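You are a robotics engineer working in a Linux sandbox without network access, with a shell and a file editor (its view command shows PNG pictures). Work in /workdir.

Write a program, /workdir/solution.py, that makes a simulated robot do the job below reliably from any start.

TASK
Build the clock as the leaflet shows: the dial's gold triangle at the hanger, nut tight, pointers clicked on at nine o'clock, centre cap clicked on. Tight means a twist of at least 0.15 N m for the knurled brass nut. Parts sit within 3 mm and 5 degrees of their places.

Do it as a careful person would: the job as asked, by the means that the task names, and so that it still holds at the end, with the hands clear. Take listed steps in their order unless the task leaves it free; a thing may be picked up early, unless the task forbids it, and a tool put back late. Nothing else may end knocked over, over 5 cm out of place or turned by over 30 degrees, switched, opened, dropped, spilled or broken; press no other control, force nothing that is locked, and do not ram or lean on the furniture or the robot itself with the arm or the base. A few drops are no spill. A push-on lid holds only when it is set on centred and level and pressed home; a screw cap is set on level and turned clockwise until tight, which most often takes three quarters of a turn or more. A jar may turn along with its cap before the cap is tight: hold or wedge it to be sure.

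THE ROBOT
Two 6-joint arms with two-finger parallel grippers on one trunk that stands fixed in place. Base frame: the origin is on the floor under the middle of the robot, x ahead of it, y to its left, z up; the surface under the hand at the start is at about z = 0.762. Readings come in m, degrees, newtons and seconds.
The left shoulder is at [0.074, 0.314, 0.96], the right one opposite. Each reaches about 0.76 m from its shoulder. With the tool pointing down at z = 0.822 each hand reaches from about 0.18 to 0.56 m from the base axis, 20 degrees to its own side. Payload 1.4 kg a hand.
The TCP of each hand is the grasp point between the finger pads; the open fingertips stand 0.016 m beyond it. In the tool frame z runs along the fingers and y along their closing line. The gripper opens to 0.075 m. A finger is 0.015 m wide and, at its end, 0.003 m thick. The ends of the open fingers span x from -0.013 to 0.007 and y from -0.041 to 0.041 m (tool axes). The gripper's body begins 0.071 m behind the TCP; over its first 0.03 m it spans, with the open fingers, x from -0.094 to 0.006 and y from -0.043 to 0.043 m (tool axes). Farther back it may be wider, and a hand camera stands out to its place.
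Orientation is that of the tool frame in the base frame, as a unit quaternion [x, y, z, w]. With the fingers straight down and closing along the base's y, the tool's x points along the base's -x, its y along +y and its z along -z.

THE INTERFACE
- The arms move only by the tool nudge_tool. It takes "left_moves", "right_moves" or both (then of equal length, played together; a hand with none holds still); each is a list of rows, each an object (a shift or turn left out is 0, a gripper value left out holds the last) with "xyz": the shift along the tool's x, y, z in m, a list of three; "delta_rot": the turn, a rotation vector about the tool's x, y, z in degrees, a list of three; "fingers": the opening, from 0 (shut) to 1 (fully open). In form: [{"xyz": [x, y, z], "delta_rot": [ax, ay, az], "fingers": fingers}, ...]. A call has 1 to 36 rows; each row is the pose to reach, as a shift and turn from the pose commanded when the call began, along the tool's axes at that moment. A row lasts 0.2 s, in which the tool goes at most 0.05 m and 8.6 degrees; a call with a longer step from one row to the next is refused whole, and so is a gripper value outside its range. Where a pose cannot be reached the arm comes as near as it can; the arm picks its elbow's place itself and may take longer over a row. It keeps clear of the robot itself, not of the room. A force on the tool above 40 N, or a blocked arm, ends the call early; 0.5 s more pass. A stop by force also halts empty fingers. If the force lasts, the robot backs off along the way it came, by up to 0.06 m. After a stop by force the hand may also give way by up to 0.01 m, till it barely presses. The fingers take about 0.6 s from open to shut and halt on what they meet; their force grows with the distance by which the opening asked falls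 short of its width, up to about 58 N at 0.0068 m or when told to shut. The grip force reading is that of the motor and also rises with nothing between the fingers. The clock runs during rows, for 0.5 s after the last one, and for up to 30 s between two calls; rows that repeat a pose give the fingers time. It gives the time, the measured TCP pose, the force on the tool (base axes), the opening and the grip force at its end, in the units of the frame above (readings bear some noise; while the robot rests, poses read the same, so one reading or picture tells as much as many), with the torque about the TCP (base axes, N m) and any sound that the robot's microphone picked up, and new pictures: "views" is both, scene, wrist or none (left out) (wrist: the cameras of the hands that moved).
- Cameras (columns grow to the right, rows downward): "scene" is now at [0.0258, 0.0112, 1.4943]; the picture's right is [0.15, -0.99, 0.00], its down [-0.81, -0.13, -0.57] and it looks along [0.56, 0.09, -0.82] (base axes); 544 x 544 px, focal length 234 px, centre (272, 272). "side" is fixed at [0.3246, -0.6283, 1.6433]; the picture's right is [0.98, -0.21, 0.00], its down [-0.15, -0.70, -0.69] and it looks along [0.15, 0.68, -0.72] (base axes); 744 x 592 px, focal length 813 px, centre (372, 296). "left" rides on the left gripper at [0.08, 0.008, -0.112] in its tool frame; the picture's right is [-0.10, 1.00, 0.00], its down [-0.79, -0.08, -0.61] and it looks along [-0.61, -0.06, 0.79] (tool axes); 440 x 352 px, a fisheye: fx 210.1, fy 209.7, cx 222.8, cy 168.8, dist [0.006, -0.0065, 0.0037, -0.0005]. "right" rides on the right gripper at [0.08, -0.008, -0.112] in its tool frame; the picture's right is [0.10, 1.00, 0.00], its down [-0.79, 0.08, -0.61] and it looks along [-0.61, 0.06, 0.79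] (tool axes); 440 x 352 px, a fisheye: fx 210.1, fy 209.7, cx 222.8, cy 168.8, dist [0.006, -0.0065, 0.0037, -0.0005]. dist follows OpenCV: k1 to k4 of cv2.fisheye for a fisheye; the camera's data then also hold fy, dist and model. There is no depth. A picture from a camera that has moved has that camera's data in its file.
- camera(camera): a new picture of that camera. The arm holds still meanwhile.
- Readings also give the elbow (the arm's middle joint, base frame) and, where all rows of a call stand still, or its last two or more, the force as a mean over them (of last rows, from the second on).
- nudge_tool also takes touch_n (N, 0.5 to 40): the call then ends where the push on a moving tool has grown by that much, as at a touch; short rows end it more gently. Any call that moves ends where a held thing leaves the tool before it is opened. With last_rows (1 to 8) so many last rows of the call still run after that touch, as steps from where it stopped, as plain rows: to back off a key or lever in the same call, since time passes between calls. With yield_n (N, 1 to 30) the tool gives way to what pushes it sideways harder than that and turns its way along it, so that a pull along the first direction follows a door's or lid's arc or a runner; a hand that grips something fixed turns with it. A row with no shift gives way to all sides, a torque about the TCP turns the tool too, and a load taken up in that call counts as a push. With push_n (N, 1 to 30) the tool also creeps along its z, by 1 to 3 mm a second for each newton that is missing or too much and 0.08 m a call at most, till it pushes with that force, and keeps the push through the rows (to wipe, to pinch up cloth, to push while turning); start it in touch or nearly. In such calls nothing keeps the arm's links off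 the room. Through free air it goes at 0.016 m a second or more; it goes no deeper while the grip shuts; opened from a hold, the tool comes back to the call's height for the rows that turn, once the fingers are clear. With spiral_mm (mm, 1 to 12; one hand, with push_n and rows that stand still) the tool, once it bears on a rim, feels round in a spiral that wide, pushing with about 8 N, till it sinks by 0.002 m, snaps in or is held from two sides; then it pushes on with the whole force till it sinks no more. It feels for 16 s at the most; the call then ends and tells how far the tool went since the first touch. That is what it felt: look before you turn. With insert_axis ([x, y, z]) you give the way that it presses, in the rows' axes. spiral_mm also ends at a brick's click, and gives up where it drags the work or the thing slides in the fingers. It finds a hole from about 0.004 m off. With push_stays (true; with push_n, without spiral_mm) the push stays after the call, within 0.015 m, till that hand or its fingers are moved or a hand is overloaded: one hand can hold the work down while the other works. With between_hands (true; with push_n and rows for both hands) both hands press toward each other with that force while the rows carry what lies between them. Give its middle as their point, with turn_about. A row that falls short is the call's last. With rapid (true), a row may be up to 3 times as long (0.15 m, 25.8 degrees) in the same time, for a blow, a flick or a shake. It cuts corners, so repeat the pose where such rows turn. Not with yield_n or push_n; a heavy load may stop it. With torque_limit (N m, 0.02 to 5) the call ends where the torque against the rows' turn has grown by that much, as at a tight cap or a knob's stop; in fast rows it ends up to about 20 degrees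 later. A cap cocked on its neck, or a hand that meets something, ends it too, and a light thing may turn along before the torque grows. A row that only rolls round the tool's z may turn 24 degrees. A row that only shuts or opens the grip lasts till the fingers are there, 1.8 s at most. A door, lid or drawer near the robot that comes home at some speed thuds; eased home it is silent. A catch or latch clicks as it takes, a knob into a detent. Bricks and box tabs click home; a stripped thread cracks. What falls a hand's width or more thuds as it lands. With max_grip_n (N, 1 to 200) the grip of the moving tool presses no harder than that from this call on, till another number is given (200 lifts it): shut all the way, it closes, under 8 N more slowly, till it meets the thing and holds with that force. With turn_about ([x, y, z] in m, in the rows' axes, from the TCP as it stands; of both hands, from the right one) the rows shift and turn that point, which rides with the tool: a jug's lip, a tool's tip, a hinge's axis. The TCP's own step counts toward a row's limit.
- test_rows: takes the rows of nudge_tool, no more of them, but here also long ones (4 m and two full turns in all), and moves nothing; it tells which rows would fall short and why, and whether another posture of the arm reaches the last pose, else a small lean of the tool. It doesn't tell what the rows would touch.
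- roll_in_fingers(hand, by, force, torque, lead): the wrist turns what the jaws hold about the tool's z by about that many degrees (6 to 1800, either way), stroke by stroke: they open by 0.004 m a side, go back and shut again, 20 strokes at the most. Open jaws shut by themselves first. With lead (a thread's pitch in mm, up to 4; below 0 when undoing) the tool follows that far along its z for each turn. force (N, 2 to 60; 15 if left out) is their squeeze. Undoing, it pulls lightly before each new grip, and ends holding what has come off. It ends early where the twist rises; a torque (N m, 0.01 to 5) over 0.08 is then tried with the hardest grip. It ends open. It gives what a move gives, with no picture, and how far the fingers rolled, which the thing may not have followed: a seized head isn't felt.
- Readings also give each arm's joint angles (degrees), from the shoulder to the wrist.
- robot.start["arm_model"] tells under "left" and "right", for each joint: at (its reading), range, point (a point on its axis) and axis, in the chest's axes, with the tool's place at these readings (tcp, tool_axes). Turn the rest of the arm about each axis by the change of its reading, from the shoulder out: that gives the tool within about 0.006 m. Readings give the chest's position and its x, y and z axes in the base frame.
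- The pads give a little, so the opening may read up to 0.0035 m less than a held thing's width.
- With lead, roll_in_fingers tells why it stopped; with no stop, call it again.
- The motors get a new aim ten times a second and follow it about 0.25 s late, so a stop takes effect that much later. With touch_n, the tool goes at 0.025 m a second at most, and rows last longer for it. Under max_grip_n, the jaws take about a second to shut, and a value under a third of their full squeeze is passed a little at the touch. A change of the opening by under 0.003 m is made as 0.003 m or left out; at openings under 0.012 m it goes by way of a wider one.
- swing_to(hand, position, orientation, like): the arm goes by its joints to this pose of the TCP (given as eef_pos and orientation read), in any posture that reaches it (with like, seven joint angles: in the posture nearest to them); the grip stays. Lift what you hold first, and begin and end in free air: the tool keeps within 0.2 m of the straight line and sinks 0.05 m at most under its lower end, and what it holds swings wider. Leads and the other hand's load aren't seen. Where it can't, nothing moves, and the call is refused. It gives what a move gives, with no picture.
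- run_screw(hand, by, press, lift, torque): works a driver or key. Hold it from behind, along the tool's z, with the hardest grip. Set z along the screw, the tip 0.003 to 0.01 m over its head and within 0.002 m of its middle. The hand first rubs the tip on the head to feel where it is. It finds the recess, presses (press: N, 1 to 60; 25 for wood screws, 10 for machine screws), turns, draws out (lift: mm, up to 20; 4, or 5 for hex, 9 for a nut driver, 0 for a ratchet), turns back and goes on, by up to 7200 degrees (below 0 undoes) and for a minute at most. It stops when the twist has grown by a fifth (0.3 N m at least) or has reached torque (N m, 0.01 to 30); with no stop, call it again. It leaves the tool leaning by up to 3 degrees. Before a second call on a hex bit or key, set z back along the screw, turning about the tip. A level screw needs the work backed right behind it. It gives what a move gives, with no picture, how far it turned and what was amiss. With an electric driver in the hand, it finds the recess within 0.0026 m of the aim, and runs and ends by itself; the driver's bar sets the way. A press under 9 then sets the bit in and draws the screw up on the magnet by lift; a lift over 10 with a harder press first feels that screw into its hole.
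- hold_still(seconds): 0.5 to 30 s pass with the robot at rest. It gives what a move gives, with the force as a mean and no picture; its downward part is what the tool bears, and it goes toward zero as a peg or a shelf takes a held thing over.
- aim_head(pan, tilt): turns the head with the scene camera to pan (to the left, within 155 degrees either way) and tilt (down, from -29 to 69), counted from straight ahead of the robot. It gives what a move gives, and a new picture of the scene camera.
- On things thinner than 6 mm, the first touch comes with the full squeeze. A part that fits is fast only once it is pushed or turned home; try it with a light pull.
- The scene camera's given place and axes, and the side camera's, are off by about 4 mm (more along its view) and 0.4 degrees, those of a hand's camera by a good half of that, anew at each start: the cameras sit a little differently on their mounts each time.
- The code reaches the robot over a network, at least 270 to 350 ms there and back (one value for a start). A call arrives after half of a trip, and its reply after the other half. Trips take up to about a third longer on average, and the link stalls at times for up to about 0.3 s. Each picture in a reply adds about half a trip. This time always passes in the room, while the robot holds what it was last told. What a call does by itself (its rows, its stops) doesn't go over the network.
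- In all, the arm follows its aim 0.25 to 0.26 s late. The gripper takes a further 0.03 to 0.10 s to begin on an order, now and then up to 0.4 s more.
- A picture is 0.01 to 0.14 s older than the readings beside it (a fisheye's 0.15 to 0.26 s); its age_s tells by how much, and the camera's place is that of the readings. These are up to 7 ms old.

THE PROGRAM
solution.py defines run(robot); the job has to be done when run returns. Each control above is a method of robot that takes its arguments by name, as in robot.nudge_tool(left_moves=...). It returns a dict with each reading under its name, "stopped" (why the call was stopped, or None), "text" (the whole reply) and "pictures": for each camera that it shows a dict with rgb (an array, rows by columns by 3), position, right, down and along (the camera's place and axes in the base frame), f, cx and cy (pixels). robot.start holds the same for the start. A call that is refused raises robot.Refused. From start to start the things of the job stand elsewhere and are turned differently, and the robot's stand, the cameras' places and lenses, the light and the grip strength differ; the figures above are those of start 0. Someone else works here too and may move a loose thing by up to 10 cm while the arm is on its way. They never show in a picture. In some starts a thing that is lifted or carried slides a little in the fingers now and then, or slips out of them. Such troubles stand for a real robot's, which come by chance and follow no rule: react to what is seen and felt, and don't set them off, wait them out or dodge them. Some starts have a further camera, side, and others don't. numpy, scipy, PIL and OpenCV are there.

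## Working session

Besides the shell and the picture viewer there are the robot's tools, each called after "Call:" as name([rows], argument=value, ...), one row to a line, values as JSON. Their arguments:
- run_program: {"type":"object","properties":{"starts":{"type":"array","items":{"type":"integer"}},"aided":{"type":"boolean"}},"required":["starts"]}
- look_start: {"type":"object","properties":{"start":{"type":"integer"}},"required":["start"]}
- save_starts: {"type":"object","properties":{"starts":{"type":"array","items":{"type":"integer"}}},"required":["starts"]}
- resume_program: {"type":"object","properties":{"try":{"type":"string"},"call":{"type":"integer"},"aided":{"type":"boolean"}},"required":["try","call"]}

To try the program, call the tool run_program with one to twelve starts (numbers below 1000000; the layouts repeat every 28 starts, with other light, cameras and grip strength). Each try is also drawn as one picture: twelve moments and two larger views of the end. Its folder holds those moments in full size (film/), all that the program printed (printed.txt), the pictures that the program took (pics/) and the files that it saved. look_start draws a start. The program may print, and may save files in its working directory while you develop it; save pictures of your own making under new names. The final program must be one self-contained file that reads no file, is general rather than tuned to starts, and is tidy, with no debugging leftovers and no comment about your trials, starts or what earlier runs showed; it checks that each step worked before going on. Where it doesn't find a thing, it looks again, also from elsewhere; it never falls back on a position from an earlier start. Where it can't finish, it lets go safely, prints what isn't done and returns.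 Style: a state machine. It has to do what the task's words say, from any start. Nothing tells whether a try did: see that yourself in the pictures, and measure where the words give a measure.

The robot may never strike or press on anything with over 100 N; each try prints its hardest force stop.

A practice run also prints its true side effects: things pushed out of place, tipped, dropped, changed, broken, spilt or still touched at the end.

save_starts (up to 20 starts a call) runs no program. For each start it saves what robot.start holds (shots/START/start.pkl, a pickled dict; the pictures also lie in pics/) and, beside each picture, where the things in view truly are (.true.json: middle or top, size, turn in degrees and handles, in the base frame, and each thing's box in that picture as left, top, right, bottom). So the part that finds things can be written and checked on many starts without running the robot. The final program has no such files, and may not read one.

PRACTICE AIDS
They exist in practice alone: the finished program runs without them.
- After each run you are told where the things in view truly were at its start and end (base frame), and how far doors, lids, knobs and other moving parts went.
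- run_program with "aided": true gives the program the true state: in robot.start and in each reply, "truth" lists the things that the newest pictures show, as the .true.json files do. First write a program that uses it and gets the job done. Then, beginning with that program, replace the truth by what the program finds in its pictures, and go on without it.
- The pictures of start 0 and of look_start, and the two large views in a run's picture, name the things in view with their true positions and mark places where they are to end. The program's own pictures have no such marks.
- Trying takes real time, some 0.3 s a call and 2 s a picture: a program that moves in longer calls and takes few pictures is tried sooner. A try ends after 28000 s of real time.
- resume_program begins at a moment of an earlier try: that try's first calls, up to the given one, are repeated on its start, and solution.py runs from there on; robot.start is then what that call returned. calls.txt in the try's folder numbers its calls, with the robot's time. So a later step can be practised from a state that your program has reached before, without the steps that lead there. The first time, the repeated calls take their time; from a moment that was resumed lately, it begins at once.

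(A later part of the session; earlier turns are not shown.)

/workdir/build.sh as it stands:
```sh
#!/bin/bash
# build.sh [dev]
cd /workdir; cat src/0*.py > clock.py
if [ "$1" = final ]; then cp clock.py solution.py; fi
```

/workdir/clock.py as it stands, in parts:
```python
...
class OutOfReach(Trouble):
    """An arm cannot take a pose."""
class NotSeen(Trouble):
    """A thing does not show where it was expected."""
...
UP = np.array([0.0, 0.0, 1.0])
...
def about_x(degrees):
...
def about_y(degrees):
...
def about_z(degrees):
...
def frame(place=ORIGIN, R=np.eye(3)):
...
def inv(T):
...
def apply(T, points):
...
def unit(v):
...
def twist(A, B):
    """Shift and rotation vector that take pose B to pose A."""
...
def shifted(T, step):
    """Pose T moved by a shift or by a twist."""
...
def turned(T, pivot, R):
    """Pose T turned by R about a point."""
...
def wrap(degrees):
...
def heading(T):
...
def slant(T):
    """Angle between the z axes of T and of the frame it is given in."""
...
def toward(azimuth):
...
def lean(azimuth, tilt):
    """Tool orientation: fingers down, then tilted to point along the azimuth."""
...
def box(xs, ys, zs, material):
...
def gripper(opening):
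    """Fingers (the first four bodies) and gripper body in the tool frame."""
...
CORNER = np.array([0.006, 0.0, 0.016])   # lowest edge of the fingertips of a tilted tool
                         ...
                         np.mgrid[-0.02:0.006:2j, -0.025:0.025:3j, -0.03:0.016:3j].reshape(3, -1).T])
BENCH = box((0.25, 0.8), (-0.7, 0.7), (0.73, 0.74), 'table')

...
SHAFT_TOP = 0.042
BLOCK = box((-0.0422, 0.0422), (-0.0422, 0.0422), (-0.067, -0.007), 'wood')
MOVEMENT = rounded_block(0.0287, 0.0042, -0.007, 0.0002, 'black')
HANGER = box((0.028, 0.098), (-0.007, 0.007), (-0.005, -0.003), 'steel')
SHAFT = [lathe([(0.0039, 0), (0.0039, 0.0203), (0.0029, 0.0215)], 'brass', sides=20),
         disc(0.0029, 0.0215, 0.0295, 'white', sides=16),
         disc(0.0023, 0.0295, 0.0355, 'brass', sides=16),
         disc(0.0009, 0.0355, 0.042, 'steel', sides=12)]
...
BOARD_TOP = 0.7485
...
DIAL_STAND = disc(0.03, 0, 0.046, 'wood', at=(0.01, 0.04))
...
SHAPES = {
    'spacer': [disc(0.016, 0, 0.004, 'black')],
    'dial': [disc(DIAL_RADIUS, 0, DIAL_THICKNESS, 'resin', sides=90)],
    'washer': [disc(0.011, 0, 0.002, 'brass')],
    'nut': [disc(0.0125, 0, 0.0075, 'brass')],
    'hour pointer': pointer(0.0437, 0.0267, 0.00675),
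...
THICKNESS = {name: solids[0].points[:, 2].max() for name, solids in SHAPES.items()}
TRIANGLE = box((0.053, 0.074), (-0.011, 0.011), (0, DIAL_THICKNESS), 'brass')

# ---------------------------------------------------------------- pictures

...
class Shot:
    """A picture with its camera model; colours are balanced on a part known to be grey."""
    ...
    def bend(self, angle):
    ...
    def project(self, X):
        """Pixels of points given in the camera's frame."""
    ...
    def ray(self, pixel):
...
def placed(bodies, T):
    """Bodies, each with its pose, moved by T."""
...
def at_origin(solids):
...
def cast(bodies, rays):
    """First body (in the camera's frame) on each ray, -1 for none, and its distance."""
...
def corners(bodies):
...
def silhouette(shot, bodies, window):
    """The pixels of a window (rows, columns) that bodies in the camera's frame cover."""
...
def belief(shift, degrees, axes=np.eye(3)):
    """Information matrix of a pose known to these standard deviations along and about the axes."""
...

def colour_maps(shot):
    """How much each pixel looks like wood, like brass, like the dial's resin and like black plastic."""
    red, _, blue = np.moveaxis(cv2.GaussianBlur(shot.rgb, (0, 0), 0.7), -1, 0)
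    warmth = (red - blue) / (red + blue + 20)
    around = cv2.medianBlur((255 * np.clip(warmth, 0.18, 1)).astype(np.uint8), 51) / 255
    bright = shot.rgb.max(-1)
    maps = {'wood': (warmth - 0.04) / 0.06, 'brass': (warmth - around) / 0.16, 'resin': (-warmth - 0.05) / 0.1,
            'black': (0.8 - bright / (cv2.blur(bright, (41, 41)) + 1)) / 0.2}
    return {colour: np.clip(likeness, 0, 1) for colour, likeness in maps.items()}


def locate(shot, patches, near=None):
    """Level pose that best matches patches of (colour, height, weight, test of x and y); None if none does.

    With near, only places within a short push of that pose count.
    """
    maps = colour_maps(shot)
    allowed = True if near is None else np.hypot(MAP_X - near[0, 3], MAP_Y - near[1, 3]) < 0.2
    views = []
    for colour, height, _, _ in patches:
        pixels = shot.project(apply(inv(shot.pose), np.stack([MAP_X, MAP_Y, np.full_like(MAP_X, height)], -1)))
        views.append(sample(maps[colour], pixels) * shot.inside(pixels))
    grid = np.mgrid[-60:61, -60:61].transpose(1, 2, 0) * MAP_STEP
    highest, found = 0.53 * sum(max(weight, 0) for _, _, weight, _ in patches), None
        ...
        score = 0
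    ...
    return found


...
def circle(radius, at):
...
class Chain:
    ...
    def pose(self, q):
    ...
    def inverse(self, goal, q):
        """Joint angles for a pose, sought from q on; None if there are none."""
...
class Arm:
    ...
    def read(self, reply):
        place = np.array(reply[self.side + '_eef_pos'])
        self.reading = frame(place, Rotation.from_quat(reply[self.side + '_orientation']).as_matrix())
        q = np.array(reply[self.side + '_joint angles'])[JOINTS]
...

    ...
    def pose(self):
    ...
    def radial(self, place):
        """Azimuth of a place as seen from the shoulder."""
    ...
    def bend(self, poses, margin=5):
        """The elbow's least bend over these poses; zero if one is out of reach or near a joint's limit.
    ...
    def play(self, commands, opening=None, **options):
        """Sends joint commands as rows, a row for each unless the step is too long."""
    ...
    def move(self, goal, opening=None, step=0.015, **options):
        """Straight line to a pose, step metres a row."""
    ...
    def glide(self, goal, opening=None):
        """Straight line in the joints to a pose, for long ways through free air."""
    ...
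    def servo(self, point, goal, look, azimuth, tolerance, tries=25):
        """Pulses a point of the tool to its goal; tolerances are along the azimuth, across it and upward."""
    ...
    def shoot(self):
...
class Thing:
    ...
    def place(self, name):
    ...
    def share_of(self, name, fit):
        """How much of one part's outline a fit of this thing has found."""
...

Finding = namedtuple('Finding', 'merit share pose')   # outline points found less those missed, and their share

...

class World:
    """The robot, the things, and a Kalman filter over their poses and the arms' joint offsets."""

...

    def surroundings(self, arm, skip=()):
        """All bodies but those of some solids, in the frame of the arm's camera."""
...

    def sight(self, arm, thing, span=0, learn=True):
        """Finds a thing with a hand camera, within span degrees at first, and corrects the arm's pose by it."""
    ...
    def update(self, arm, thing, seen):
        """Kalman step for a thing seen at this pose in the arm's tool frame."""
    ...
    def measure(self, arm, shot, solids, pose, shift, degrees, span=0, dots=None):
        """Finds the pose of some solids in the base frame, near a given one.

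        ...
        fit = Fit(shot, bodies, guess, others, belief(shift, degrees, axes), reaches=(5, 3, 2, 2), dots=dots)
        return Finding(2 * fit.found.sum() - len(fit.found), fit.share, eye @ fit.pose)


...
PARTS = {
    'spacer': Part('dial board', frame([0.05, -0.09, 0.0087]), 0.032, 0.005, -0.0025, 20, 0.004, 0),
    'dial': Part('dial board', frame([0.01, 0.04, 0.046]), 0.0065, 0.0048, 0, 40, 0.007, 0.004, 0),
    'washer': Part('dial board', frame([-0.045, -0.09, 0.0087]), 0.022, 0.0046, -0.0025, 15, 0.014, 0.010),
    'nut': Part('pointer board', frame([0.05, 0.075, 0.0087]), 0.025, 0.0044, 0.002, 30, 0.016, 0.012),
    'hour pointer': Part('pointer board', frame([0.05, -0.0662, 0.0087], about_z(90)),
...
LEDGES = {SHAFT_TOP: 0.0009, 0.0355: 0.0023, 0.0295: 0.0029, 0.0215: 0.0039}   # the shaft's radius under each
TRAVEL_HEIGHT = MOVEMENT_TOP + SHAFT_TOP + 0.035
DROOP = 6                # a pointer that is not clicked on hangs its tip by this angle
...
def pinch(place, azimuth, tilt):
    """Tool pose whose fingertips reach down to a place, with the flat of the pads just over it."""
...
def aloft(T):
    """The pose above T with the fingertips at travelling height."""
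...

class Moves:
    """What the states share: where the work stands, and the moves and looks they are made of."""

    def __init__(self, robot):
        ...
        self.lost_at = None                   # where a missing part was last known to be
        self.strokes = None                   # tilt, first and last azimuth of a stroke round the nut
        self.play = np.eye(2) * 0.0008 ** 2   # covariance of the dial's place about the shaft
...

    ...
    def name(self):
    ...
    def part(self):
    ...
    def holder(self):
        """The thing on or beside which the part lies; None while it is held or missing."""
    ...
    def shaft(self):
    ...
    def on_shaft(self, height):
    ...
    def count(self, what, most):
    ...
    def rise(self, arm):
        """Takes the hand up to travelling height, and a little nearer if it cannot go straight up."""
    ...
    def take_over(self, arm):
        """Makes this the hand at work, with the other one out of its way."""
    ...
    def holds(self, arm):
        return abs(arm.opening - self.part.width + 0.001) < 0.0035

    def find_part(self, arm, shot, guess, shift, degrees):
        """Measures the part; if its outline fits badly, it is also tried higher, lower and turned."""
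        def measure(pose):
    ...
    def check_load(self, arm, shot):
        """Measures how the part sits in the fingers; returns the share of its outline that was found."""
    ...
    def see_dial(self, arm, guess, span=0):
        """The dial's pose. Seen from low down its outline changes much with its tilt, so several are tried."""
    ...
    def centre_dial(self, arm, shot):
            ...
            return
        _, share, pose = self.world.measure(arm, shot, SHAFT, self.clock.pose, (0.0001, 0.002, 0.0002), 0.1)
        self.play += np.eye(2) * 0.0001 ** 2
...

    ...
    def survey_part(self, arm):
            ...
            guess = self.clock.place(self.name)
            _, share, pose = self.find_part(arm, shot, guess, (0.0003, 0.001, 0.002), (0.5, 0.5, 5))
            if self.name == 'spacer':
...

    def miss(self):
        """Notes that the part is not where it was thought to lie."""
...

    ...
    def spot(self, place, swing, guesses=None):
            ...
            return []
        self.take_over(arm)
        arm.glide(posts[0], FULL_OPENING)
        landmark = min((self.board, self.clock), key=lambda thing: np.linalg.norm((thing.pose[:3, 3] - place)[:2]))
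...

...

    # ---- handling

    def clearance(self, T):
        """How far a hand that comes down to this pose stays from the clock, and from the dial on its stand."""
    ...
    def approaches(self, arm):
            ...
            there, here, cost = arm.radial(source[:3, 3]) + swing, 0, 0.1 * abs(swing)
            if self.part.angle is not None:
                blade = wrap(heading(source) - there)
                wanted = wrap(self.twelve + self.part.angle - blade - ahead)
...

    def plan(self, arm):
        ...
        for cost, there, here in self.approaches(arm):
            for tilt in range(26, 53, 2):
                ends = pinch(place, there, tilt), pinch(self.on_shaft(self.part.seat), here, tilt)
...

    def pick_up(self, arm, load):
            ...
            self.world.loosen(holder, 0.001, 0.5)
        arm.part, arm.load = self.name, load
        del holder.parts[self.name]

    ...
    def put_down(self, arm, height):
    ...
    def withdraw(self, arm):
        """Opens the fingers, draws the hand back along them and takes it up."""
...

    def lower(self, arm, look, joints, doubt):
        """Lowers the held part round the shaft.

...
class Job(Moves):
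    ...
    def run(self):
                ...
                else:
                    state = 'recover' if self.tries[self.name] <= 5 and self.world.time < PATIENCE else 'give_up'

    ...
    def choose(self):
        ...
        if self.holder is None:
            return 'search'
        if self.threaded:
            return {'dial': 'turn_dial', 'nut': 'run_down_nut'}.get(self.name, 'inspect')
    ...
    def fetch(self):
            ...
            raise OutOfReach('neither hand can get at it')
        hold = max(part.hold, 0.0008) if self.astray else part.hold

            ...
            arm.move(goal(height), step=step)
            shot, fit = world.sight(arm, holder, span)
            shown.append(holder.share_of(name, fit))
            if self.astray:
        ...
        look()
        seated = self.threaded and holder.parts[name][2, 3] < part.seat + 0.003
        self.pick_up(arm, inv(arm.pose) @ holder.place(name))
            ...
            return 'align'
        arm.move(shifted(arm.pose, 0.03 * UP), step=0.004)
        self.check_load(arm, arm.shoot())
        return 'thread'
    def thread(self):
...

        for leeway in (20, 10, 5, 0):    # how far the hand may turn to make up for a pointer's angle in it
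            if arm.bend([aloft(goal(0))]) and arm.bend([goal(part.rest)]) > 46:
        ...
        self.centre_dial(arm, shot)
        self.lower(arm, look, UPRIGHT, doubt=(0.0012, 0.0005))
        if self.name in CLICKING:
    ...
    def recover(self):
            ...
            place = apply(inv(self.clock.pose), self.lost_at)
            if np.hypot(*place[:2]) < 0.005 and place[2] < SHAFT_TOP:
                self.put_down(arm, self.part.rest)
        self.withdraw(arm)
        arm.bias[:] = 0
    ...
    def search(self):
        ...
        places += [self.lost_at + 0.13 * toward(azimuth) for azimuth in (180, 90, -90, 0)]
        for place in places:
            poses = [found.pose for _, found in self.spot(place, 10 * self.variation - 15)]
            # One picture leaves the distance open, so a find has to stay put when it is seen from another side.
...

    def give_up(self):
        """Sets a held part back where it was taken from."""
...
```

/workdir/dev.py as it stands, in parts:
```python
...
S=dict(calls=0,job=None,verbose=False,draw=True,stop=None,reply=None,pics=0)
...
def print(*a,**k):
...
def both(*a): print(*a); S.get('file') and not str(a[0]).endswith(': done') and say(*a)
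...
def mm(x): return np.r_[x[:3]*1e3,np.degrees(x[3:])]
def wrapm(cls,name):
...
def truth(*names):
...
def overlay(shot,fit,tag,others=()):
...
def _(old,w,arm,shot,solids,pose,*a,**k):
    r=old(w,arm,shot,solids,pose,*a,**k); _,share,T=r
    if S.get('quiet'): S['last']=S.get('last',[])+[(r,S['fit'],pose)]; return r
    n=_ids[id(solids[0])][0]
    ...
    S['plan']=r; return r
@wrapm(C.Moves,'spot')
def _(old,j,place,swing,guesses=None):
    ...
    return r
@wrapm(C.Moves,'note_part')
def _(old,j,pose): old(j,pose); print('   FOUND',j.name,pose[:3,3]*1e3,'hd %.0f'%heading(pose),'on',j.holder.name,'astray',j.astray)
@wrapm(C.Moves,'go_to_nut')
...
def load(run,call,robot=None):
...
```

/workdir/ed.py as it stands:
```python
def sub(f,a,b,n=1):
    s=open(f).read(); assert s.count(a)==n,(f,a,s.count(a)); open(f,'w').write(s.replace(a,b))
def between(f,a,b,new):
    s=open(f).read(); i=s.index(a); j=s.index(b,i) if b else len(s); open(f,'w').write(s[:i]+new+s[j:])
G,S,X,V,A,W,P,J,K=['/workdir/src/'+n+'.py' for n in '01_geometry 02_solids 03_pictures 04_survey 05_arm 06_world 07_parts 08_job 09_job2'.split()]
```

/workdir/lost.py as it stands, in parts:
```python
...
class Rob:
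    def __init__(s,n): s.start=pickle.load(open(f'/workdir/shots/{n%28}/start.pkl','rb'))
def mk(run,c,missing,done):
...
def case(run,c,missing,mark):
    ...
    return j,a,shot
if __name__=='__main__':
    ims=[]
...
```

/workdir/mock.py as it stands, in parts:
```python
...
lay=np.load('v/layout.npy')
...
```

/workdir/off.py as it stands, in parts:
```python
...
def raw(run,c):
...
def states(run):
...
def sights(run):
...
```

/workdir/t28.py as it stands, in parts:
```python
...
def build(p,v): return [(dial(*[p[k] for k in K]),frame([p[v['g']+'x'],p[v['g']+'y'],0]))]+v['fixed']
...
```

View /workdir/v/m.png

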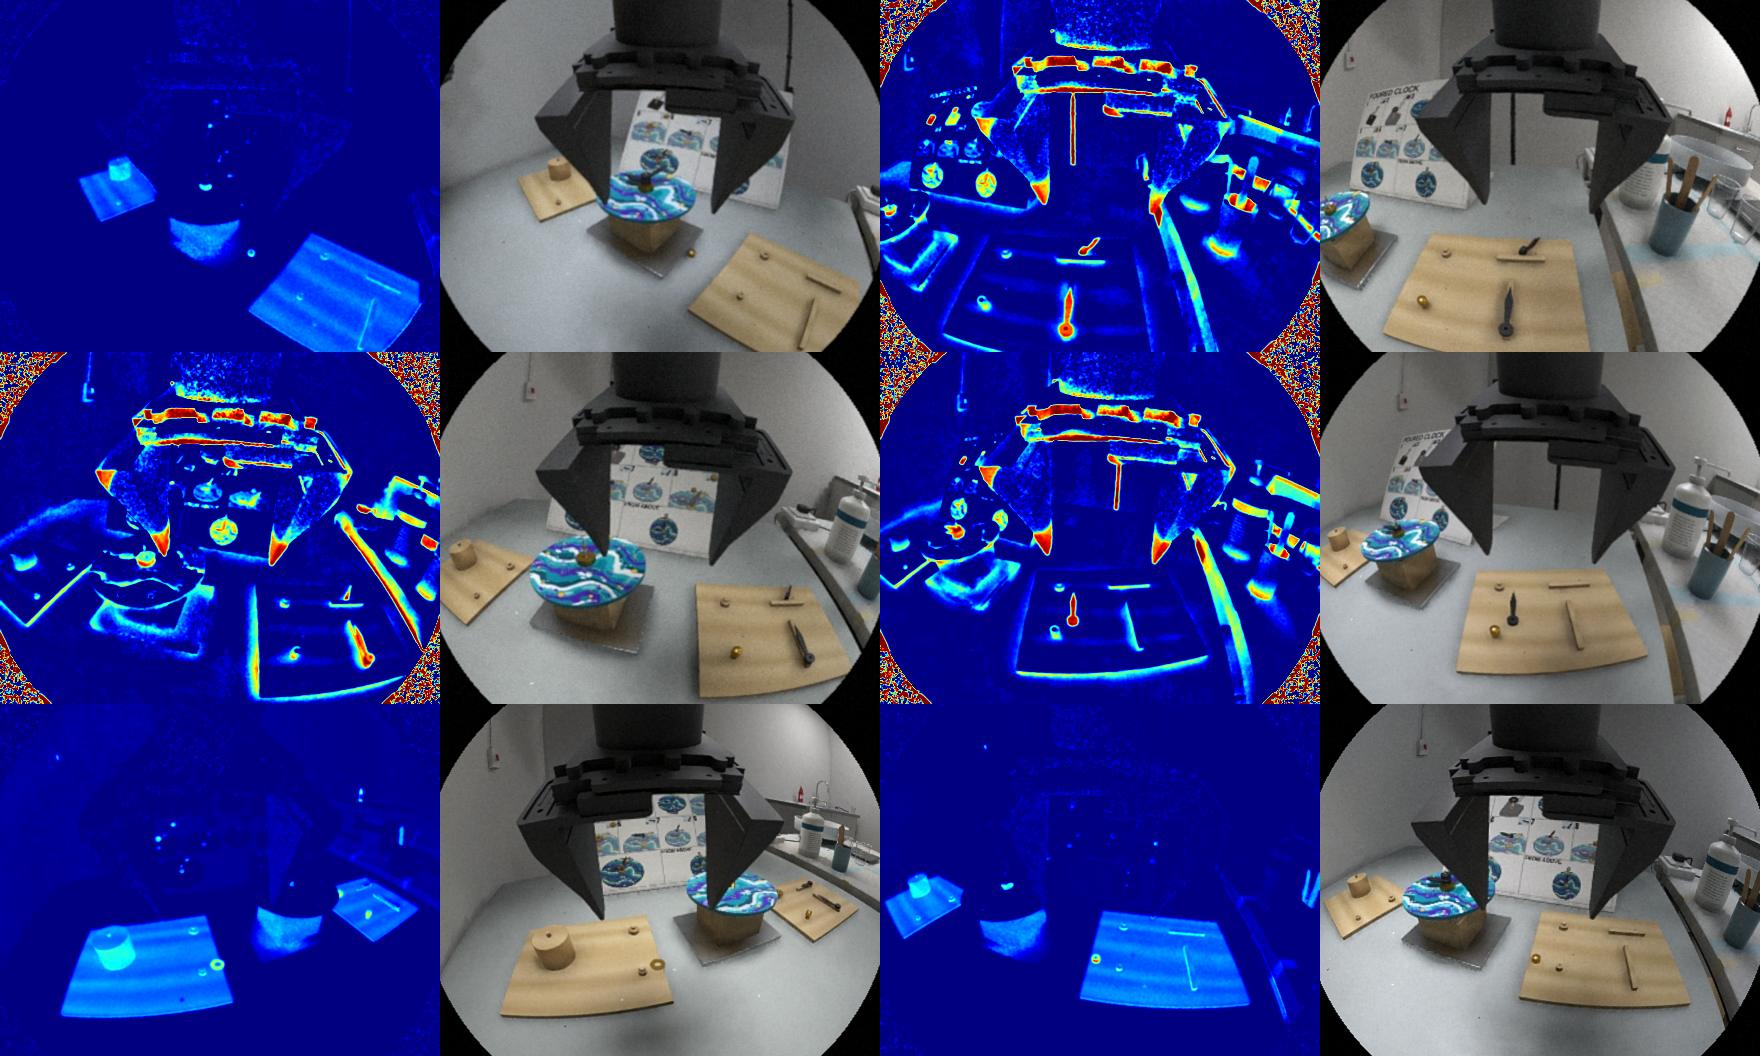

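```bash
cd /workdir; cat > t51.py <<'E'
import off,dev,sys
from clock import *
from builtins import print
dev.print=lambda *a,**k:0; dev.S.update(draw=False,truth={},quiet=1)
def put(j,run,c):
    d=off.raw(run,c); w=j.world; a=w.left if d['side']=='left' else w.right
    T=Shot(d).pose@inv(Shot(pickle_start['pictures'][d['side']]).pose)@frame(pickle_start[d['side']+'_eef_pos'],Rotation.from_quat(pickle_start[d['side']+'_orientation']).as_matrix())
    x,y,_=T[:3,3]-a.chain.points[0]
    a.q=a.command=a.chain.inverse(T,np.array([-np.degrees(np.arctan2(y,x)),40,90,0,90,0])); a.opening=j.part.width+.019
    shot=Shot(d); a.shoot=lambda:shot; return a,shot
import pickle
if __name__=='__main__':
  for n in (100,101,102,105,107,108,110,111):
    run=f'037_start{n}'; pickle_start=pickle.load(open(f'shots/{n%28}/start.pkl','rb')); st=off.states(run); out=[]
    for (c,s),(c2,_) in zip(st,st[1:]):
        if not s.startswith('fetch_') or 'dial' in s: continue
        j=dev.load(run,c)
        if j.astray or j.threaded: continue
        pics=[x[2] for x in off.sights(run) if x[1]=='sight' and c<x[2]<c2][:4]
        for k,cc in enumerate(pics):
            a,shot=put(j,run,cc)
            try: j.world.sight(a,j.holder,span=9 if k==0 else 3); j.world.sight(a,j.holder)
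            except NotSeen: continue
            if k<2: continue
            home=j.holder.place(j.name); f=j.world.measure(a,shot,SHAPES[j.name],home,(.01,.003,.01),(.5,.5,6)); ray=unit((home-a.pose@a.camera)[:3,3])
            out.append('%s %.1f'%(j.name[:2],(f.pose-home)[:3,3]@ray*1e3))
    print(n,*out,sep=' | ')
E
timeout 550 python3 t51.py
```

```text
100 | sp 0.8 | sp 0.9 | wa 1.5 | wa 8.9 | nu -3.0 | nu -3.6 | ho 0.3 | ho -0.1 | mi -0.8 | mi -7.5 | ca -2.8 | ca -1.4
101 | sp 0.9 | sp 1.1 | wa 4.2 | wa 7.8 | nu -0.6 | nu -0.2 | ho -0.7 | ho -0.6 | mi 0.5 | mi 0.8 | ca -6.4 | ca -5.3
102 | sp 1.1 | sp 1.2 | wa 3.5 | wa 7.0 | nu -0.3 | nu -0.9 | ho -1.5 | ho 0.6 | mi -0.1 | mi -2.0 | ca -7.5 | ca -5.8
105 | sp 0.6 | sp 1.2 | wa 2.1 | wa 5.4 | nu -1.4 | nu -1.8 | ho -0.8 | ho 0.0 | mi 0.3 | mi -0.5 | ca -4.7 | ca -4.0
107 | sp 1.7 | sp 1.6 | wa 2.5 | wa 6.5 | nu -0.7 | nu -3.9 | ho -0.6 | ho 1.0 | mi -0.1 | mi -0.2 | ca -6.4 | ca -7.9
108 | sp 1.3 | sp 0.9 | wa 4.1 | wa 12.0 | nu -4.8 | nu -3.8 | ho 0.6 | ho -0.5 | mi -1.2 | mi -0.1 | ca -12.7 | ca -11.8
110 | sp 1.2 | sp 1.3 | wa 2.8 | wa 4.9 | nu -2.1 | nu -3.0 | ho -0.6 | ho 0.5 | mi -0.1 | mi -0.8 | ca -4.4 | ca -6.3
111 | sp 2.2 | sp 1.6 | wa 9.7 | wa 12.7 | nu -1.8 | nu -3.7 | ho -1.0 | ho 0.3 | mi -0.1 | mi -0.6 | ca -8.9 | ca -9.7
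```

```bash
cd /workdir
cat > e_tmp.py <<'E'
from ed import *
# ---- pictures: stains
open(X,'a').write('''

def stained(shot, material):
    """The pixels that look like black plastic, or like brass, against what is round them."""
    rgb = cv2.GaussianBlur(shot.rgb, (0, 0), 0.7)
    if material == 'black':
        bright = rgb.max(-1)
        return 2 * bright - rgb.min(-1) < 0.72 * cv2.medianBlur(np.clip(bright, 0, 255).astype(np.uint8), 71)
    around = cv2.medianBlur((255 * np.clip(warmth(rgb), 0.06, 1)).astype(np.uint8), 51)
    return warmth(rgb) > cv2.dilate(around, np.ones((21, 21))) / 255 + 0.08


def warmth(rgb):
    return (rgb[..., 0] - rgb[..., 2]) / (rgb[..., 0] + rgb[..., 2] + 20)


class Stain:
    """A patch of one colour in a picture, given by its contour; free marks the pixels that tell anything."""

    SHIFT = 10    # pixels by which a silhouette may be moved to fit

    def __init__(self, shot, contour, free):
        x, y, width, height = cv2.boundingRect(contour)
        filled = cv2.drawContours(np.zeros(free.shape, np.uint8), [contour], 0, 1, cv2.FILLED) * free
        self.shot, self.area, self.middle = shot, filled.sum(), np.argwhere(filled).mean(0)[::-1]
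        self.window = slice(max(y - 30, 0), y + height + 30), slice(max(x - 30, 0), x + width + 30)
        self.images = [np.pad(image[self.window], self.SHIFT).astype(np.float32) for image in (filled, free)]

    def match(self, solids, T):
        """How well solids at about pose T (camera's frame) can cover just this patch, from 0 to 1, and their pose."""
        shape = silhouette(self.shot, placed(at_origin(solids), T), self.window).astype(np.float32)
        shared, shown = (cv2.matchTemplate(image, shape, cv2.TM_CCORR) for image in self.images)
        overlap = shared / (self.area + np.maximum(shown, 0.5 * shape.sum()) - shared)
        row, column = np.unravel_index(overlap.argmax(), overlap.shape)
        swing = np.cross(self.shot.ray(self.middle), self.shot.ray(self.middle + (column, row) - self.SHIFT))
        return overlap.max(), shifted(T, np.cross(swing, T[:3, 3]))
''')
between(V,'def colour_maps','def locate','''def colour_maps(shot):
    """How much each pixel looks like wood, like the dial's resin and like black plastic."""
    warm, bright = warmth(cv2.GaussianBlur(shot.rgb, (0, 0), 0.7)), shot.rgb.max(-1)
    maps = {'wood': (warm - 0.04) / 0.06, 'resin': (-warm - 0.05) / 0.1,
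            'black': (0.8 - bright / (cv2.blur(bright, (41, 41)) + 1)) / 0.2}
    return {colour: np.clip(likeness, 0, 1) for colour, likeness in maps.items()}


''')
# ---- findings carry their covariance
between(W,"Finding = namedtuple","class World",'''# merit: outline points found less those missed; share: their share; spread: the pose's covariance
Finding = namedtuple('Finding', 'merit share pose spread')


def best(findings):
    return max(findings, key=lambda finding: finding.merit)


def fuse(a, b):
    """One finding from two that were made from different sides; its share is zero if they disagree."""
    gap = twist(a.pose, b.pose)
    gain = np.linalg.inv(a.spread + b.spread + 2 * np.linalg.inv(belief(0.001, 1)))
    share = (a.share + b.share) / 2 * (gap @ gain @ gap < 40)
    weight = (b.spread + np.linalg.inv(belief(0.001, 1))) @ gain
    return Finding(a.merit + b.merit, share, shifted(b.pose, weight @ gap), b.spread - weight @ b.spread)


''')
sub(W,"        return Finding(2 * fit.found.sum() - len(fit.found), fit.share, eye @ fit.pose)\n",
"""        both = np.kron(np.eye(2), eye[:3, :3])
        return Finding(2 * fit.found.sum() - len(fit.found), fit.share, eye @ fit.pose,
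                       both @ np.linalg.inv(fit.information) @ both.T)
""")
sub(W,'''    def surroundings(self, arm, skip=()):''','''    def nearest(self, place):
        return min((thing for thing in self.things.values() if thing.solids),
                   key=lambda thing: np.linalg.norm((thing.pose[:3, 3] - place)[:2]))

    def ground(self, start, ray):
        """Where a ray from a point meets the bench or something broad that stands on it."""
        bodies = [body for thing in self.things.values() for body in placed(thing.bodies(), thing.pose)]
        bodies = [body for body in bodies if body[0].size > 0.035] + at_origin([BENCH])
        return start + ray * min(cast(placed(bodies, frame(-start)), ray[None])[1][0], 10)

    def surroundings(self, arm, skip=()):''')
sub(J,"_, share, pose = self.world.measure(arm, shot, SHAFT,","_, share, pose, _ = self.world.measure(arm, shot, SHAFT,")
sub(J,"_, share, pose = self.find_part(","_, share, pose, _ = self.find_part(")
sub(S,"BENCH = box((0.25, 0.8), (-0.7, 0.7), (0.73, 0.74), 'table')","BENCH = box((0.25, 0.68), (-0.6, 0.6), (0.73, 0.74), 'table')   # as far as the leaflet")
E
python3 e_tmp.py; python3 - <<'E'
import sys; sys.path.insert(0,'/workdir')
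import os; os.system('/workdir/build.sh')
from clock import *
print([round(s.size,4) for n in SHAPES for s in SHAPES[n]],MOVEMENT.size,DIAL_STAND.size,HANGER.size,BLOCK.size)
E
```

```text
[np.float64(0.0162), np.float64(0.0751), np.float64(0.0111), np.float64(0.0131), np.float64(0.0087), np.float64(0.0197), np.float64(0.0087), np.float64(0.0302), np.float64(0.0098)] 0.039057979270040115 0.03785960178763466 0.035707142142714254 0.06679580825171592
```

```bash
cd /workdir; cat > e_tmp.py <<'E'
from ed import *
sub(W,"body[0].size > 0.035]","body[0].size > 0.036]")
open(P,'a').write('''

def attitudes(name):
    """For each way in which a loose part can lie, upright first, the orientations that it may have."""
    if PARTS[name].angle is None:
        ways = [(0, 0, [0])] + [(roll, 0, range(-90, 90, 10)) for roll in (90, -90) if THICKNESS[name] > 0.006]
    else:
        ways = [(roll, 4 if roll else 0, range(0, 360, 6)) for roll in (0, 90, -90, 180)]
    return [[about_z(turn) @ about_y(dip) @ about_x(roll) for turn in turns] for roll, dip, turns in ways]


def extent(name, pose):
    """The middle of a part at this pose, and the height of its lowest point."""
    solids = SHAPES[name]
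    middle = apply(pose, np.mean([solid.middle for solid in solids], 0))
    return middle, corners(placed(at_origin(solids), pose))[:, 2].min()
''')
sub(P,"TRAVEL_HEIGHT = ","FREE_SPOTS = {'dial board': (-0.07, -0.035, 0), 'pointer board': (-0.07, 0.022, 0)}\nTRAVEL_HEIGHT = ")
sub(S,"BENCH = ","CAMERA_BODY = box((0.06, 0.098), (-0.028, 0.028), (-0.135, -0.108), 'robot')\nBENCH = ")
sub(J,"        self.strokes = None ","        self.tipped = False                   # whether it was found lying on its side\n        self.strokes = None ")
sub(J,"        return abs(arm.opening - self.part.width + 0.001) < 0.0035","        width = THICKNESS[self.name] if self.tipped else self.part.width\n        return abs(arm.opening - width + 0.001) < 0.0035")
between(J,"    def miss(self):","    # ---- handling",'''    # ---- looking for a lost part

    def forget(self):
        """Notes that the part may no longer be where it was thought to lie."""
        holder = self.holder
        self.lost_at = holder.place(self.name)[:3, 3]
        del holder.parts[self.name]

    def miss(self):
        holder = self.holder
        self.forget()
        raise NotSeen(f'it does not show on the {holder.name}')

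    def peer(self, place, swing, closely=False):
        """Takes a hand to where its camera sees a place, from swing degrees off straight on; returns the arm."""
        arm = min(self.world.arms, key=lambda arm: abs(arm.radial(place)))
        azimuth, landmark = arm.radial(place) + swing, self.world.nearest(place)
        posts = [pinch(place + up * UP - back * toward(azimuth), azimuth, tilt)
                 for back, up in ((0, 0.045), (0.03, 0.05), (0.06, 0.06)) for tilt in (26, 38) if closely]
        posts += [aloft(frame(place - back * toward(azimuth), lean(azimuth, 25))) for back in (0.09, 0.14, 0.19)]
        for post in posts:
            if arm.bend([aloft(post), post]) > 40 and self.clearance(shifted(post, -0.015 * UP)) > 0.02:
                self.take_over(arm)
                arm.glide(aloft(post), 0.04)
                with suppress(NotSeen):
                    self.world.sight(arm, landmark, span=9)
                if closely:
                    arm.move(post)
                    with suppress(NotSeen):
                        self.world.sight(arm, landmark, span=3, learn=False)
                return arm
        raise OutOfReach('no hand camera can get there')

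    def leads(self, arm):
        """Patches of the part's colour that nothing known accounts for and that its shape fits, the best first."""
        shot, eye, material = arm.shoot(), arm.pose @ arm.camera, SHAPES[self.name][0].material
        known = self.world.surroundings(arm) + [(TRIANGLE, inv(eye) @ thing.place('dial'))
                                                for thing in self.world.things.values() if 'dial' in thing.parts]
        known = [body for body in known if body[0].material in (material, 'robot')]
        free = 1 - cv2.dilate(silhouette(shot, known, np.s_[0:, 0:]), np.ones((3, 3)))
        mask = cv2.morphologyEx(stained(shot, material) * free, cv2.MORPH_CLOSE, np.ones((3, 3)))
        leads = [self.follow_up(arm, Stain(shot, contour, free))
                 for contour in cv2.findContours(mask, cv2.RETR_LIST, cv2.CHAIN_APPROX_NONE)[0]
                 if 15 < cv2.contourArea(contour) < 3000]
        return sorted((lead for lead in leads if lead.overlap > 0.45), key=lambda lead: -lead.overlap)

    def follow_up(self, arm, stain):
        """Fits the part to a patch in each way that it can lie, on the ground there or round the shaft."""
        eye, solids = arm.pose @ arm.camera, SHAPES[self.name]
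        ray = eye[:3, :3] @ stain.shot.ray(stain.middle)
        grounds = [self.world.ground(eye[:3, 3], ray)]
        if np.linalg.norm(grounds[0] - eye[:3, 3]) > 0.42:
            return Lead(0, grounds[0], [])
        seat = self.on_shaft(self.part.rest)
        level = grounds[0] + ray * (seat[2] - grounds[0][2]) / ray[2]
        grounds += [level] * int(np.linalg.norm(level - seat) < 0.03)

        def match(ground, R):
            middle, lowest = extent(self.name, frame(R=R))
            return stain.match(solids, inv(eye) @ frame(ground + ray * (middle[2] - lowest) / ray[2] - middle, R))

        matches = [max((match(*guess) for guess in product(grounds, turns)), key=lambda pair: pair[0])
                   for turns in attitudes(self.name)]
        findings = [self.world.measure(arm, stain.shot, solids, eye @ T, (0.003, 0.003, 0.0005), (4, 4, 8))
                    for _, T in matches]
        for found in findings:
            found.spread[:3, :3] += 0.01 ** 2 * np.outer(ray, ray)   # one picture leaves the distance open
        overlap, T = max(matches, key=lambda pair: pair[0])
        return Lead(overlap, extent(self.name, eye @ T)[0], findings)

    def examine(self, place):
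        """Looks closely at a place from two sides; returns the pose of the part that both pictures bear out."""
        views = []
        for swing in (-22, 22):
            leads = self.leads(self.peer(place, swing + 10 * self.variation, closely=True))
            lead = next((lead for lead in leads if np.linalg.norm(lead.place - place) < 0.035), None)
            if lead is None:
                raise NotSeen('there is nothing there')
            place = lead.place
            views.append(lead.findings)
        upright, *others = map(fuse, *views)
        found = best([upright._replace(merit=upright.merit + 6)] + others)
        if found.share < 0.6:
            raise NotSeen('it is something else')
        return found.pose

    def note_part(self, pose):
        """Notes that the missing part has been found in about this pose."""
        part, home = self.part, self.board.pose @ self.part.home
        self.tipped = 45 < slant(pose) < 135
        if slant(pose) < 7:
            pose = frame(pose[:3, 3], about_z(heading(pose)))
        middle, lowest = extent(self.name, pose)
        gap = lowest - self.world.ground(middle + 0.01 * UP, -UP)[2]
        if np.hypot(*(pose[:2, 3] - self.shaft[:2])) < 0.005:
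            self.lay(max(part.rest, pose[2, 3] - self.shaft[2] - 0.002), heading(inv(self.clock.pose) @ pose))
        elif np.hypot(*(pose - home)[:2, 3]) < 0.003 and slant(pose) < 7:
            turn = 0 if part.angle is None else heading(inv(home) @ pose)
            self.board.parts[self.name] = part.home @ frame(R=about_z(turn)) if abs(turn) > 3 else part.home
        else:
            holder = self.world.nearest(middle)
            holder.parts[self.name] = inv(holder.pose) @ shifted(pose, -gap * (gap < 0.0045) * UP)

    def see_loose(self, arm, span=0, guide=False):
        """Measures a part that lies loose; returns the share of its outline that was found.

        As a guide, the part keeps its place and the arm's is corrected instead.
        """
        holder, expected = self.holder, self.holder.place(self.name)
        _, share, pose, _ = self.world.measure(arm, arm.shoot(), SHAPES[self.name], expected,
                                               (0.003, 0.003, 0.0001), (0.3, 0.3, 6), span)
        if share > 0.5:
            drift = (pose - expected)[:3, 3] * [1, 1, 0] * guide
            arm.bias[:3] -= drift
            holder.parts[self.name] = inv(holder.pose) @ shifted(pose, -drift)
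        return share

''')
sub(J,"class Moves:","Lead = namedtuple('Lead', 'overlap place findings')   # where a lost part may be: a finding for each way it can lie\n\n\nclass Moves:")
sub(J,'''            if self.part.angle is not None:
                blade = wrap''','''            if self.tipped:
                cost += abs(wrap(2 * (heading(source) - there))) / 2    # the fingers close on its faces
            elif self.part.angle is not None:
                blade = wrap''')
sub(J,"for tilt in range(26, 53, 2):","for tilt in range(26, 49 if self.astray else 53, 2):")
sub(J,"        arm.part, arm.load = self.name, load\n","        arm.part, arm.load, self.tries['threadings'] = self.name, load, 0\n")
sub(J,"    def lower(self, arm,",'''    def over_spot(self, arm, board):
        """The pose at which the held part, as nearly upright as the hand can turn it, meets a board's free spot."""
        spot, options = apply(board.pose, FREE_SPOTS[board.name]), []
        for swing, tilt, roll in product(range(-40, 41, 20), range(20, 49, 4), range(-50, 51, 5)):
            T = frame(R=about_z(arm.radial(spot) + swing) @ about_x(roll) @ lean(0, tilt))
            options.append((slant(T @ arm.load) + 0.3 * abs(tilt - self.grasp[0]) + 0.05 * abs(swing), T))
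        hand = gripper(round(arm.opening, 4))
        for _, T in sorted(options, key=lambda option: option[0]):
            middle, lowest = extent(self.name, T @ arm.load)
            tips, body = (corners(placed(at_origin(solids), T))[:, 2].min()
                          for solids in (hand[:4], hand[4:] + [CAMERA_BODY]))
            T = shifted(T, spot - np.r_[middle[:2], min(lowest, tips)])
            if body > min(lowest, tips) + 0.004 and self.clearance(T) > 0.01 and arm.bend([aloft(T), T]):
                return T
        raise OutOfReach('there is no room to lay it out')

    def lower(self, arm,''')

# ---- states
sub(K,"self.tries[self.name] <= 5","self.tries[self.name] <= 8")
sub(K,"            return 'search'\n","            return 'search_dial' if self.name == 'dial' else 'search'\n")
between(K,"        hold = max(part.hold, 0.0008)","        self.take_over(arm)\n        arm.glide(aloft(goal(0)), part.width + 0.02)",'''        loose, half = self.astray, THICKNESS[name] / 2
        benched = extent(name, holder.place(name))[1] < BOARD_TOP - 0.004    # no landmark is near
        hold = max(part.hold, 0.0018) if loose else part.hold

        def goal(height):
            return pinch(apply(holder.place(name), half * UP) + (hold - half + height) * UP, azimuth, tilt)

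        def look():
            if benched:
                self.see_loose(arm, guide=True)
            else:
                world.sight(arm, holder, learn=False)

''')
between(K,"            shot, fit = world.sight(arm, holder, span)\n","        seated = self.threaded",'''            if loose:
                with suppress(NotSeen):
                    world.sight(arm, holder, span, learn=not benched)
                shown.append(self.see_loose(arm, span))
            else:
                shown.append(holder.share_of(name, world.sight(arm, holder, span)[1]))
        if max(shown) < 0.4:
            self.miss()
        arm.servo(CORNER, apply(goal(0), CORNER), look, azimuth, (0.0008, 0.0007, 0.0007))
        if loose and part.hold < 0:    # a thin part is taken with the fingertips on the ground
            arm.move(goal(-0.007), step=0.002, strain=0)
            arm.bias[2] += (goal(-hold) - arm.pose)[2, 3]
        arm.play([arm.command] * 6, 0, max_grip_n=part.grip)
        if self.tipped:                # the fingers turn its faces square to them
            pose = holder.place(name)
            square = about_z(wrap(2 * (azimuth - heading(pose))) / 2)
            holder.parts[name] = inv(holder.pose) @ turned(pose, apply(pose, half * UP), square)
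        look()
''')
sub(K,"        arm.move(shifted(arm.pose, 0.03 * UP), step=0.004)\n        self.check_load(arm, arm.shoot())","        arm.move(shifted(arm.pose, 0.03 * (-arm.pose[:3, 2] if benched else UP)), step=0.004)\n        self.check_load(arm, arm.shoot())")
sub(K,"        for leeway in (20, 10, 5, 0):",'''        self.tries['threadings'] += 1
        if self.tries['threadings'] > 2 or slant(frame(R=lean(0, tilt)) @ arm.load) > 12:
            return 'lay_out'
        for leeway in (20, 10, 5, 0):''')
sub(K,"doubt=(0.0012, 0.0005))","doubt=(0.002 if self.tries[self.name] else 0.0012, 0.0005))")
sub(K,'''place[2] < SHAFT_TOP:
                self.put_down(arm, self.part.rest)
''','''(place[2] < SHAFT_TOP or self.name == 'dial'):
                self.put_down(arm, self.part.rest)
        elif self.holder and self.astray and self.name != 'dial':
            self.forget()
''')
between(K,"        for place in places:\n","    def give_up",'''        examined = []
        for place in places:
            leads = []
            with suppress(OutOfReach):
                leads = self.leads(self.peer(place, 10 * self.variation - 10))
            for lead in leads[:3]:
                if all(np.linalg.norm(lead.place - other) > 0.02 for other in examined):
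                    examined.append(lead.place)
                    with suppress(NotSeen, OutOfReach):
                        self.note_part(self.examine(lead.place))
                        return 'choose'
        raise NotSeen('it cannot be found')

    def search_dial(self):
        """A dial that has slipped can be taken again only if it has fallen back on its stand."""
        home = self.board.pose @ self.part.home
        pose = self.see_dial(self.peer(home[:3, 3], 15 * self.variation), home, span=9)
        self.board.parts['dial'] = inv(self.board.pose) @ pose
        return 'fetch_dial'

    def lay_out(self):
        """Sets down a part that sits crooked in the fingers or will not go on; it falls flat and is taken afresh."""
        world, arm = self.world, self.arm
        board = world.things['dial board' if arm is world.left else 'pointer board']
        self.count('attempts at laying it out', 6)
        self.rise(arm)
        arm.glide(aloft(self.over_spot(arm, board)))
        world.sight(arm, board, span=9)
        post = self.over_spot(arm, board)
        for height, step in ((0.03, 0.015), (0.008, 0.006)):
            arm.move(shifted(post, height * UP), step=step)
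            with suppress(NotSeen):
                world.sight(arm, board, span=3, learn=False)
        arm.move(shifted(post, -0.001 * UP), step=0.003, strain=0)
        self.lost_at = apply(arm.pose, arm.load[:3, 3])
        self.withdraw(arm)
        return 'search'

''')
E
python3 e_tmp.py && ./build.sh && python3 -c "import clock" && awk 'length>120{print FILENAME": "FNR}' src/*.py
```

```text
(no output)
```

```bash
cd /workdir; cat > e_tmp.py <<'E'
from ed import *
D='/workdir/dev.py'
sub(D,"_,share,T=r\n","_,share,T,_=r\n")
between(D,"@wrapm(C.Moves,'spot')","@wrapm(C.Moves,'note_part')",'''def tname(n): return {'cap':'centre cap','nut':'brass nut'}.get(n,n)
@wrapm(C.Moves,'leads')
def _(old,j,arm):
    S['quiet']=1; S['last']=[]
    try: r=old(j,arm)
    finally: S['quiet']=0
    print('   leads',S['calls'],len(r))
    for l in r[:4]: print('      lead %.2f'%l.overlap,l.place*1e3,*['| m%d s%.2f hd%.0f sl%.0f'%(f.merit,f.share,heading(f.pose),slant(f.pose)) for f in l.findings])
    truth(tname(j.name))
    if r: overlay(S['shot'],next(x for x in S['last'] if x[0] is best(r[0].findings))[1],'search')
    return r
_fuse=C.fuse
def fuse(a,b):
    r=_fuse(a,b); print('      fuse m%d s%.2f'%r[:2],r.pose[:3,3]*1e3,'hd%.0f sl%.0f'%(heading(r.pose),slant(r.pose)),'gap',mm(twist(a.pose,b.pose))); return r
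C.fuse=fuse
''')
sub(D,"print('   FOUND',j.name,pose[:3,3]*1e3,'hd %.0f'%heading(pose),'on',j.holder.name,'astray',j.astray)","pose=j.holder.place(j.name); print('   FOUND',j.name,apply(pose,THICKNESS[j.name]/2*UP)*1e3,'hd %.0f sl %.0f'%(heading(pose),slant(pose)),'on',j.holder.name,'astray',j.astray)")
sub('/workdir/lost.py',"shot=Shot(d); a.shoot=lambda:shot;","shot=dev.S['shot']=Shot(d); a.shoot=lambda:shot;")
E
python3 e_tmp.py; cat > t52.py <<'E'
from lost import *
import time
ims=[]
for args in (('040_start118',932,'cap','clock'),('040_start118',941,'cap','pointer board'),('040_start123',714,'hour pointer','pointer board'),('040_start123',767,'hour pointer','clock'),('036_start27',815,'minute pointer','pointer board'),('036_start8',206,'washer','dial board'),('036_start1',899,'cap','pointer board'),('037_start104',1006,'minute pointer','pointer board')):
    try: j,a,shot=case(*args)
    except Exception as e: print(args,'ERR',e); continue
    dev.print=print; t=time.time(); print(args); r=j.leads(a); print('%.1fs'%(time.time()-t))
    m=stained(shot,SHAPES[j.name][0].material); im=shot.rgb.clip(0,255).astype(np.uint8); im2=im.copy(); im2[m]=(255,0,255)
    for l in r:
        u=shot.project(apply(inv(a.pose@a.camera),l.place)); cv2.circle(im2,tuple(u.astype(int)),14,(0,255,0),1)
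    ims.append(im2[::-1,::-1])
ims+=[ims[0]*0]*(8-len(ims))
cv2.imwrite('v/m.png',np.vstack([np.hstack(ims[i:i+4]) for i in (0,4)])[:,:,::-1])
E
python3 t52.py
```

```text
('040_start118', 932, 'cap', 'clock')
   leads 1 3
      lead 0.81 [530.5 -28.  746. ] | m2 s0.57 hd1 sl0 | m9 s0.85 hd4 sl89 | m7 s0.77 hd31 sl90
      lead 0.58 [505.5 109.2 746.5] | m-5 s0.31 hd0 sl0 | m-7 s0.23 hd-41 sl90 | m-5 s0.31 hd-18 sl90
      lead 0.48 [569.3  27.7 748. ] | m-7 s0.23 hd-0 sl0 | m-5 s0.31 hd-89 sl90 | m-7 s0.23 hd-82 sl90
0.4s
('040_start118', 941, 'cap', 'pointer board')
   leads 1 2
      lead 0.85 [531.2 -30.5 746.7] | m2 s0.56 hd-0 sl0 | m-1 s0.47 hd69 sl92 | m3 s0.60 hd46 sl91
      lead 0.68 [581.1  51.4 748.5] | m2 s0.50 hd0 sl1 | m-5 s0.17 hd80 sl90 | m-4 s0.25 hd47 sl90
0.3s
('040_start123', 714, 'hour pointer', 'pointer board')
   leads 1 5
      lead 0.67 [ 606.6 -258.4  757.3] | m21 s0.86 hd-33 sl2 | m25 s0.90 hd-38 sl91 | m31 s1.00 hd-30 sl92 | m18 s0.78 hd-32 sl175
      lead 0.67 [385.9 -49.7 737.3] | m0 s0.00 hd-132 sl0 | m0 s0.00 hd-126 sl90 | m0 s0.00 hd-120 sl90 | m0 s0.00 hd-132 sl176
      lead 0.59 [ 418.4 -549.4  752.7] | m0 s0.00 hd-84 sl0 | m0 s0.00 hd-84 sl90 | m0 s0.00 hd-78 sl90 | m0 s0.00 hd-72 sl176
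      lead 0.53 [427.5  31.5 746. ] | m0 s0.00 hd66 sl0 | m0 s0.00 hd-132 sl90 | m0 s0.00 hd60 sl90 | m0 s0.00 hd66 sl176
4.6s
('040_start123', 767, 'hour pointer', 'clock')
   leads 1 7
      lead 0.70 [ 488.6 -235.8  757.5] | m8 s0.72 hd178 sl2 | m2 s0.55 hd4 sl89 | m8 s0.72 hd-175 sl89 | m11 s0.74 hd173 sl175
      lead 0.57 [ 390.2 -341.   745.6] | m0 s0.00 hd-60 sl0 | m0 s0.00 hd108 sl90 | m0 s0.00 hd114 sl90 | m0 s0.00 hd-60 sl176
      lead 0.57 [ 605.5 -253.3  759.4] | m2 s0.56 hd-39 sl2 | m10 s0.92 hd-33 sl90 | m13 s0.93 hd-29 sl89 | m2 s0.55 hd-39 sl178
      lead 0.56 [330.6 200.  743.5] | m0 s0.00 hd84 sl0 | m0 s0.00 hd72 sl90 | m0 s0.00 hd72 sl90 | m0 s0.00 hd84 sl176
4.8s
('036_start27', 815, 'minute pointer', 'pointer board')
   leads 1 5
      lead 0.69 [ 506.6 -156.8  751.6] | m39 s0.98 hd15 sl1 | m-2 s0.47 hd13 sl80 | m-7 s0.41 hd27 sl86 | m38 s1.00 hd15 sl175
      lead 0.60 [ 362.1 -488.   735.5] | m0 s0.00 hd108 sl0 | m0 s0.00 hd102 sl90 | m0 s0.00 hd96 sl90 | m0 s0.00 hd-78 sl176
      lead 0.57 [300.4  -8.8 741.6] | m0 s0.00 hd84 sl0 | m0 s0.00 hd84 sl90 | m0 s0.00 hd114 sl90 | m0 s0.00 hd84 sl176
      lead 0.55 [ 383.9 -372.3  735.9] | m0 s0.00 hd126 sl2 | m0 s0.00 hd120 sl90 | m0 s0.00 hd126 sl90 | m0 s0.00 hd126 sl176
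4.1s
('036_start8', 206, 'washer', 'dial board')
   leads 1 1
      lead 0.73 [494.3 251.4 749.6] | m19 s1.00 hd-8 sl3
0.1s
('036_start1', 899, 'cap', 'pointer board')
   leads 1 3
      lead 0.90 [ 498.4 -192.1  753.9] | m11 s0.87 hd-1 sl1 | m5 s0.67 hd-21 sl88 | m8 s0.79 hd54 sl89
      lead 0.52 [510.2  24.9 748.4] | m-5 s0.25 hd0 sl0 | m-6 s0.25 hd-72 sl90 | m-6 s0.25 hd-8 sl90
      lead 0.49 [580.3 -62.2 749.2] | m-2 s0.42 hd0 sl1 | m-2 s0.42 hd-59 sl91 | m-6 s0.25 hd-71 sl90
0.4s
('037_start104', 1006, 'minute pointer', 'pointer board')
   leads 1 1
      lead 0.80 [ 483.3 -270.2  751.7] | m34 s0.95 hd13 sl4 | m5 s0.57 hd14 sl98 | m-4 s0.44 hd14 sl82 | m35 s0.95 hd13 sl178
2.8s
```

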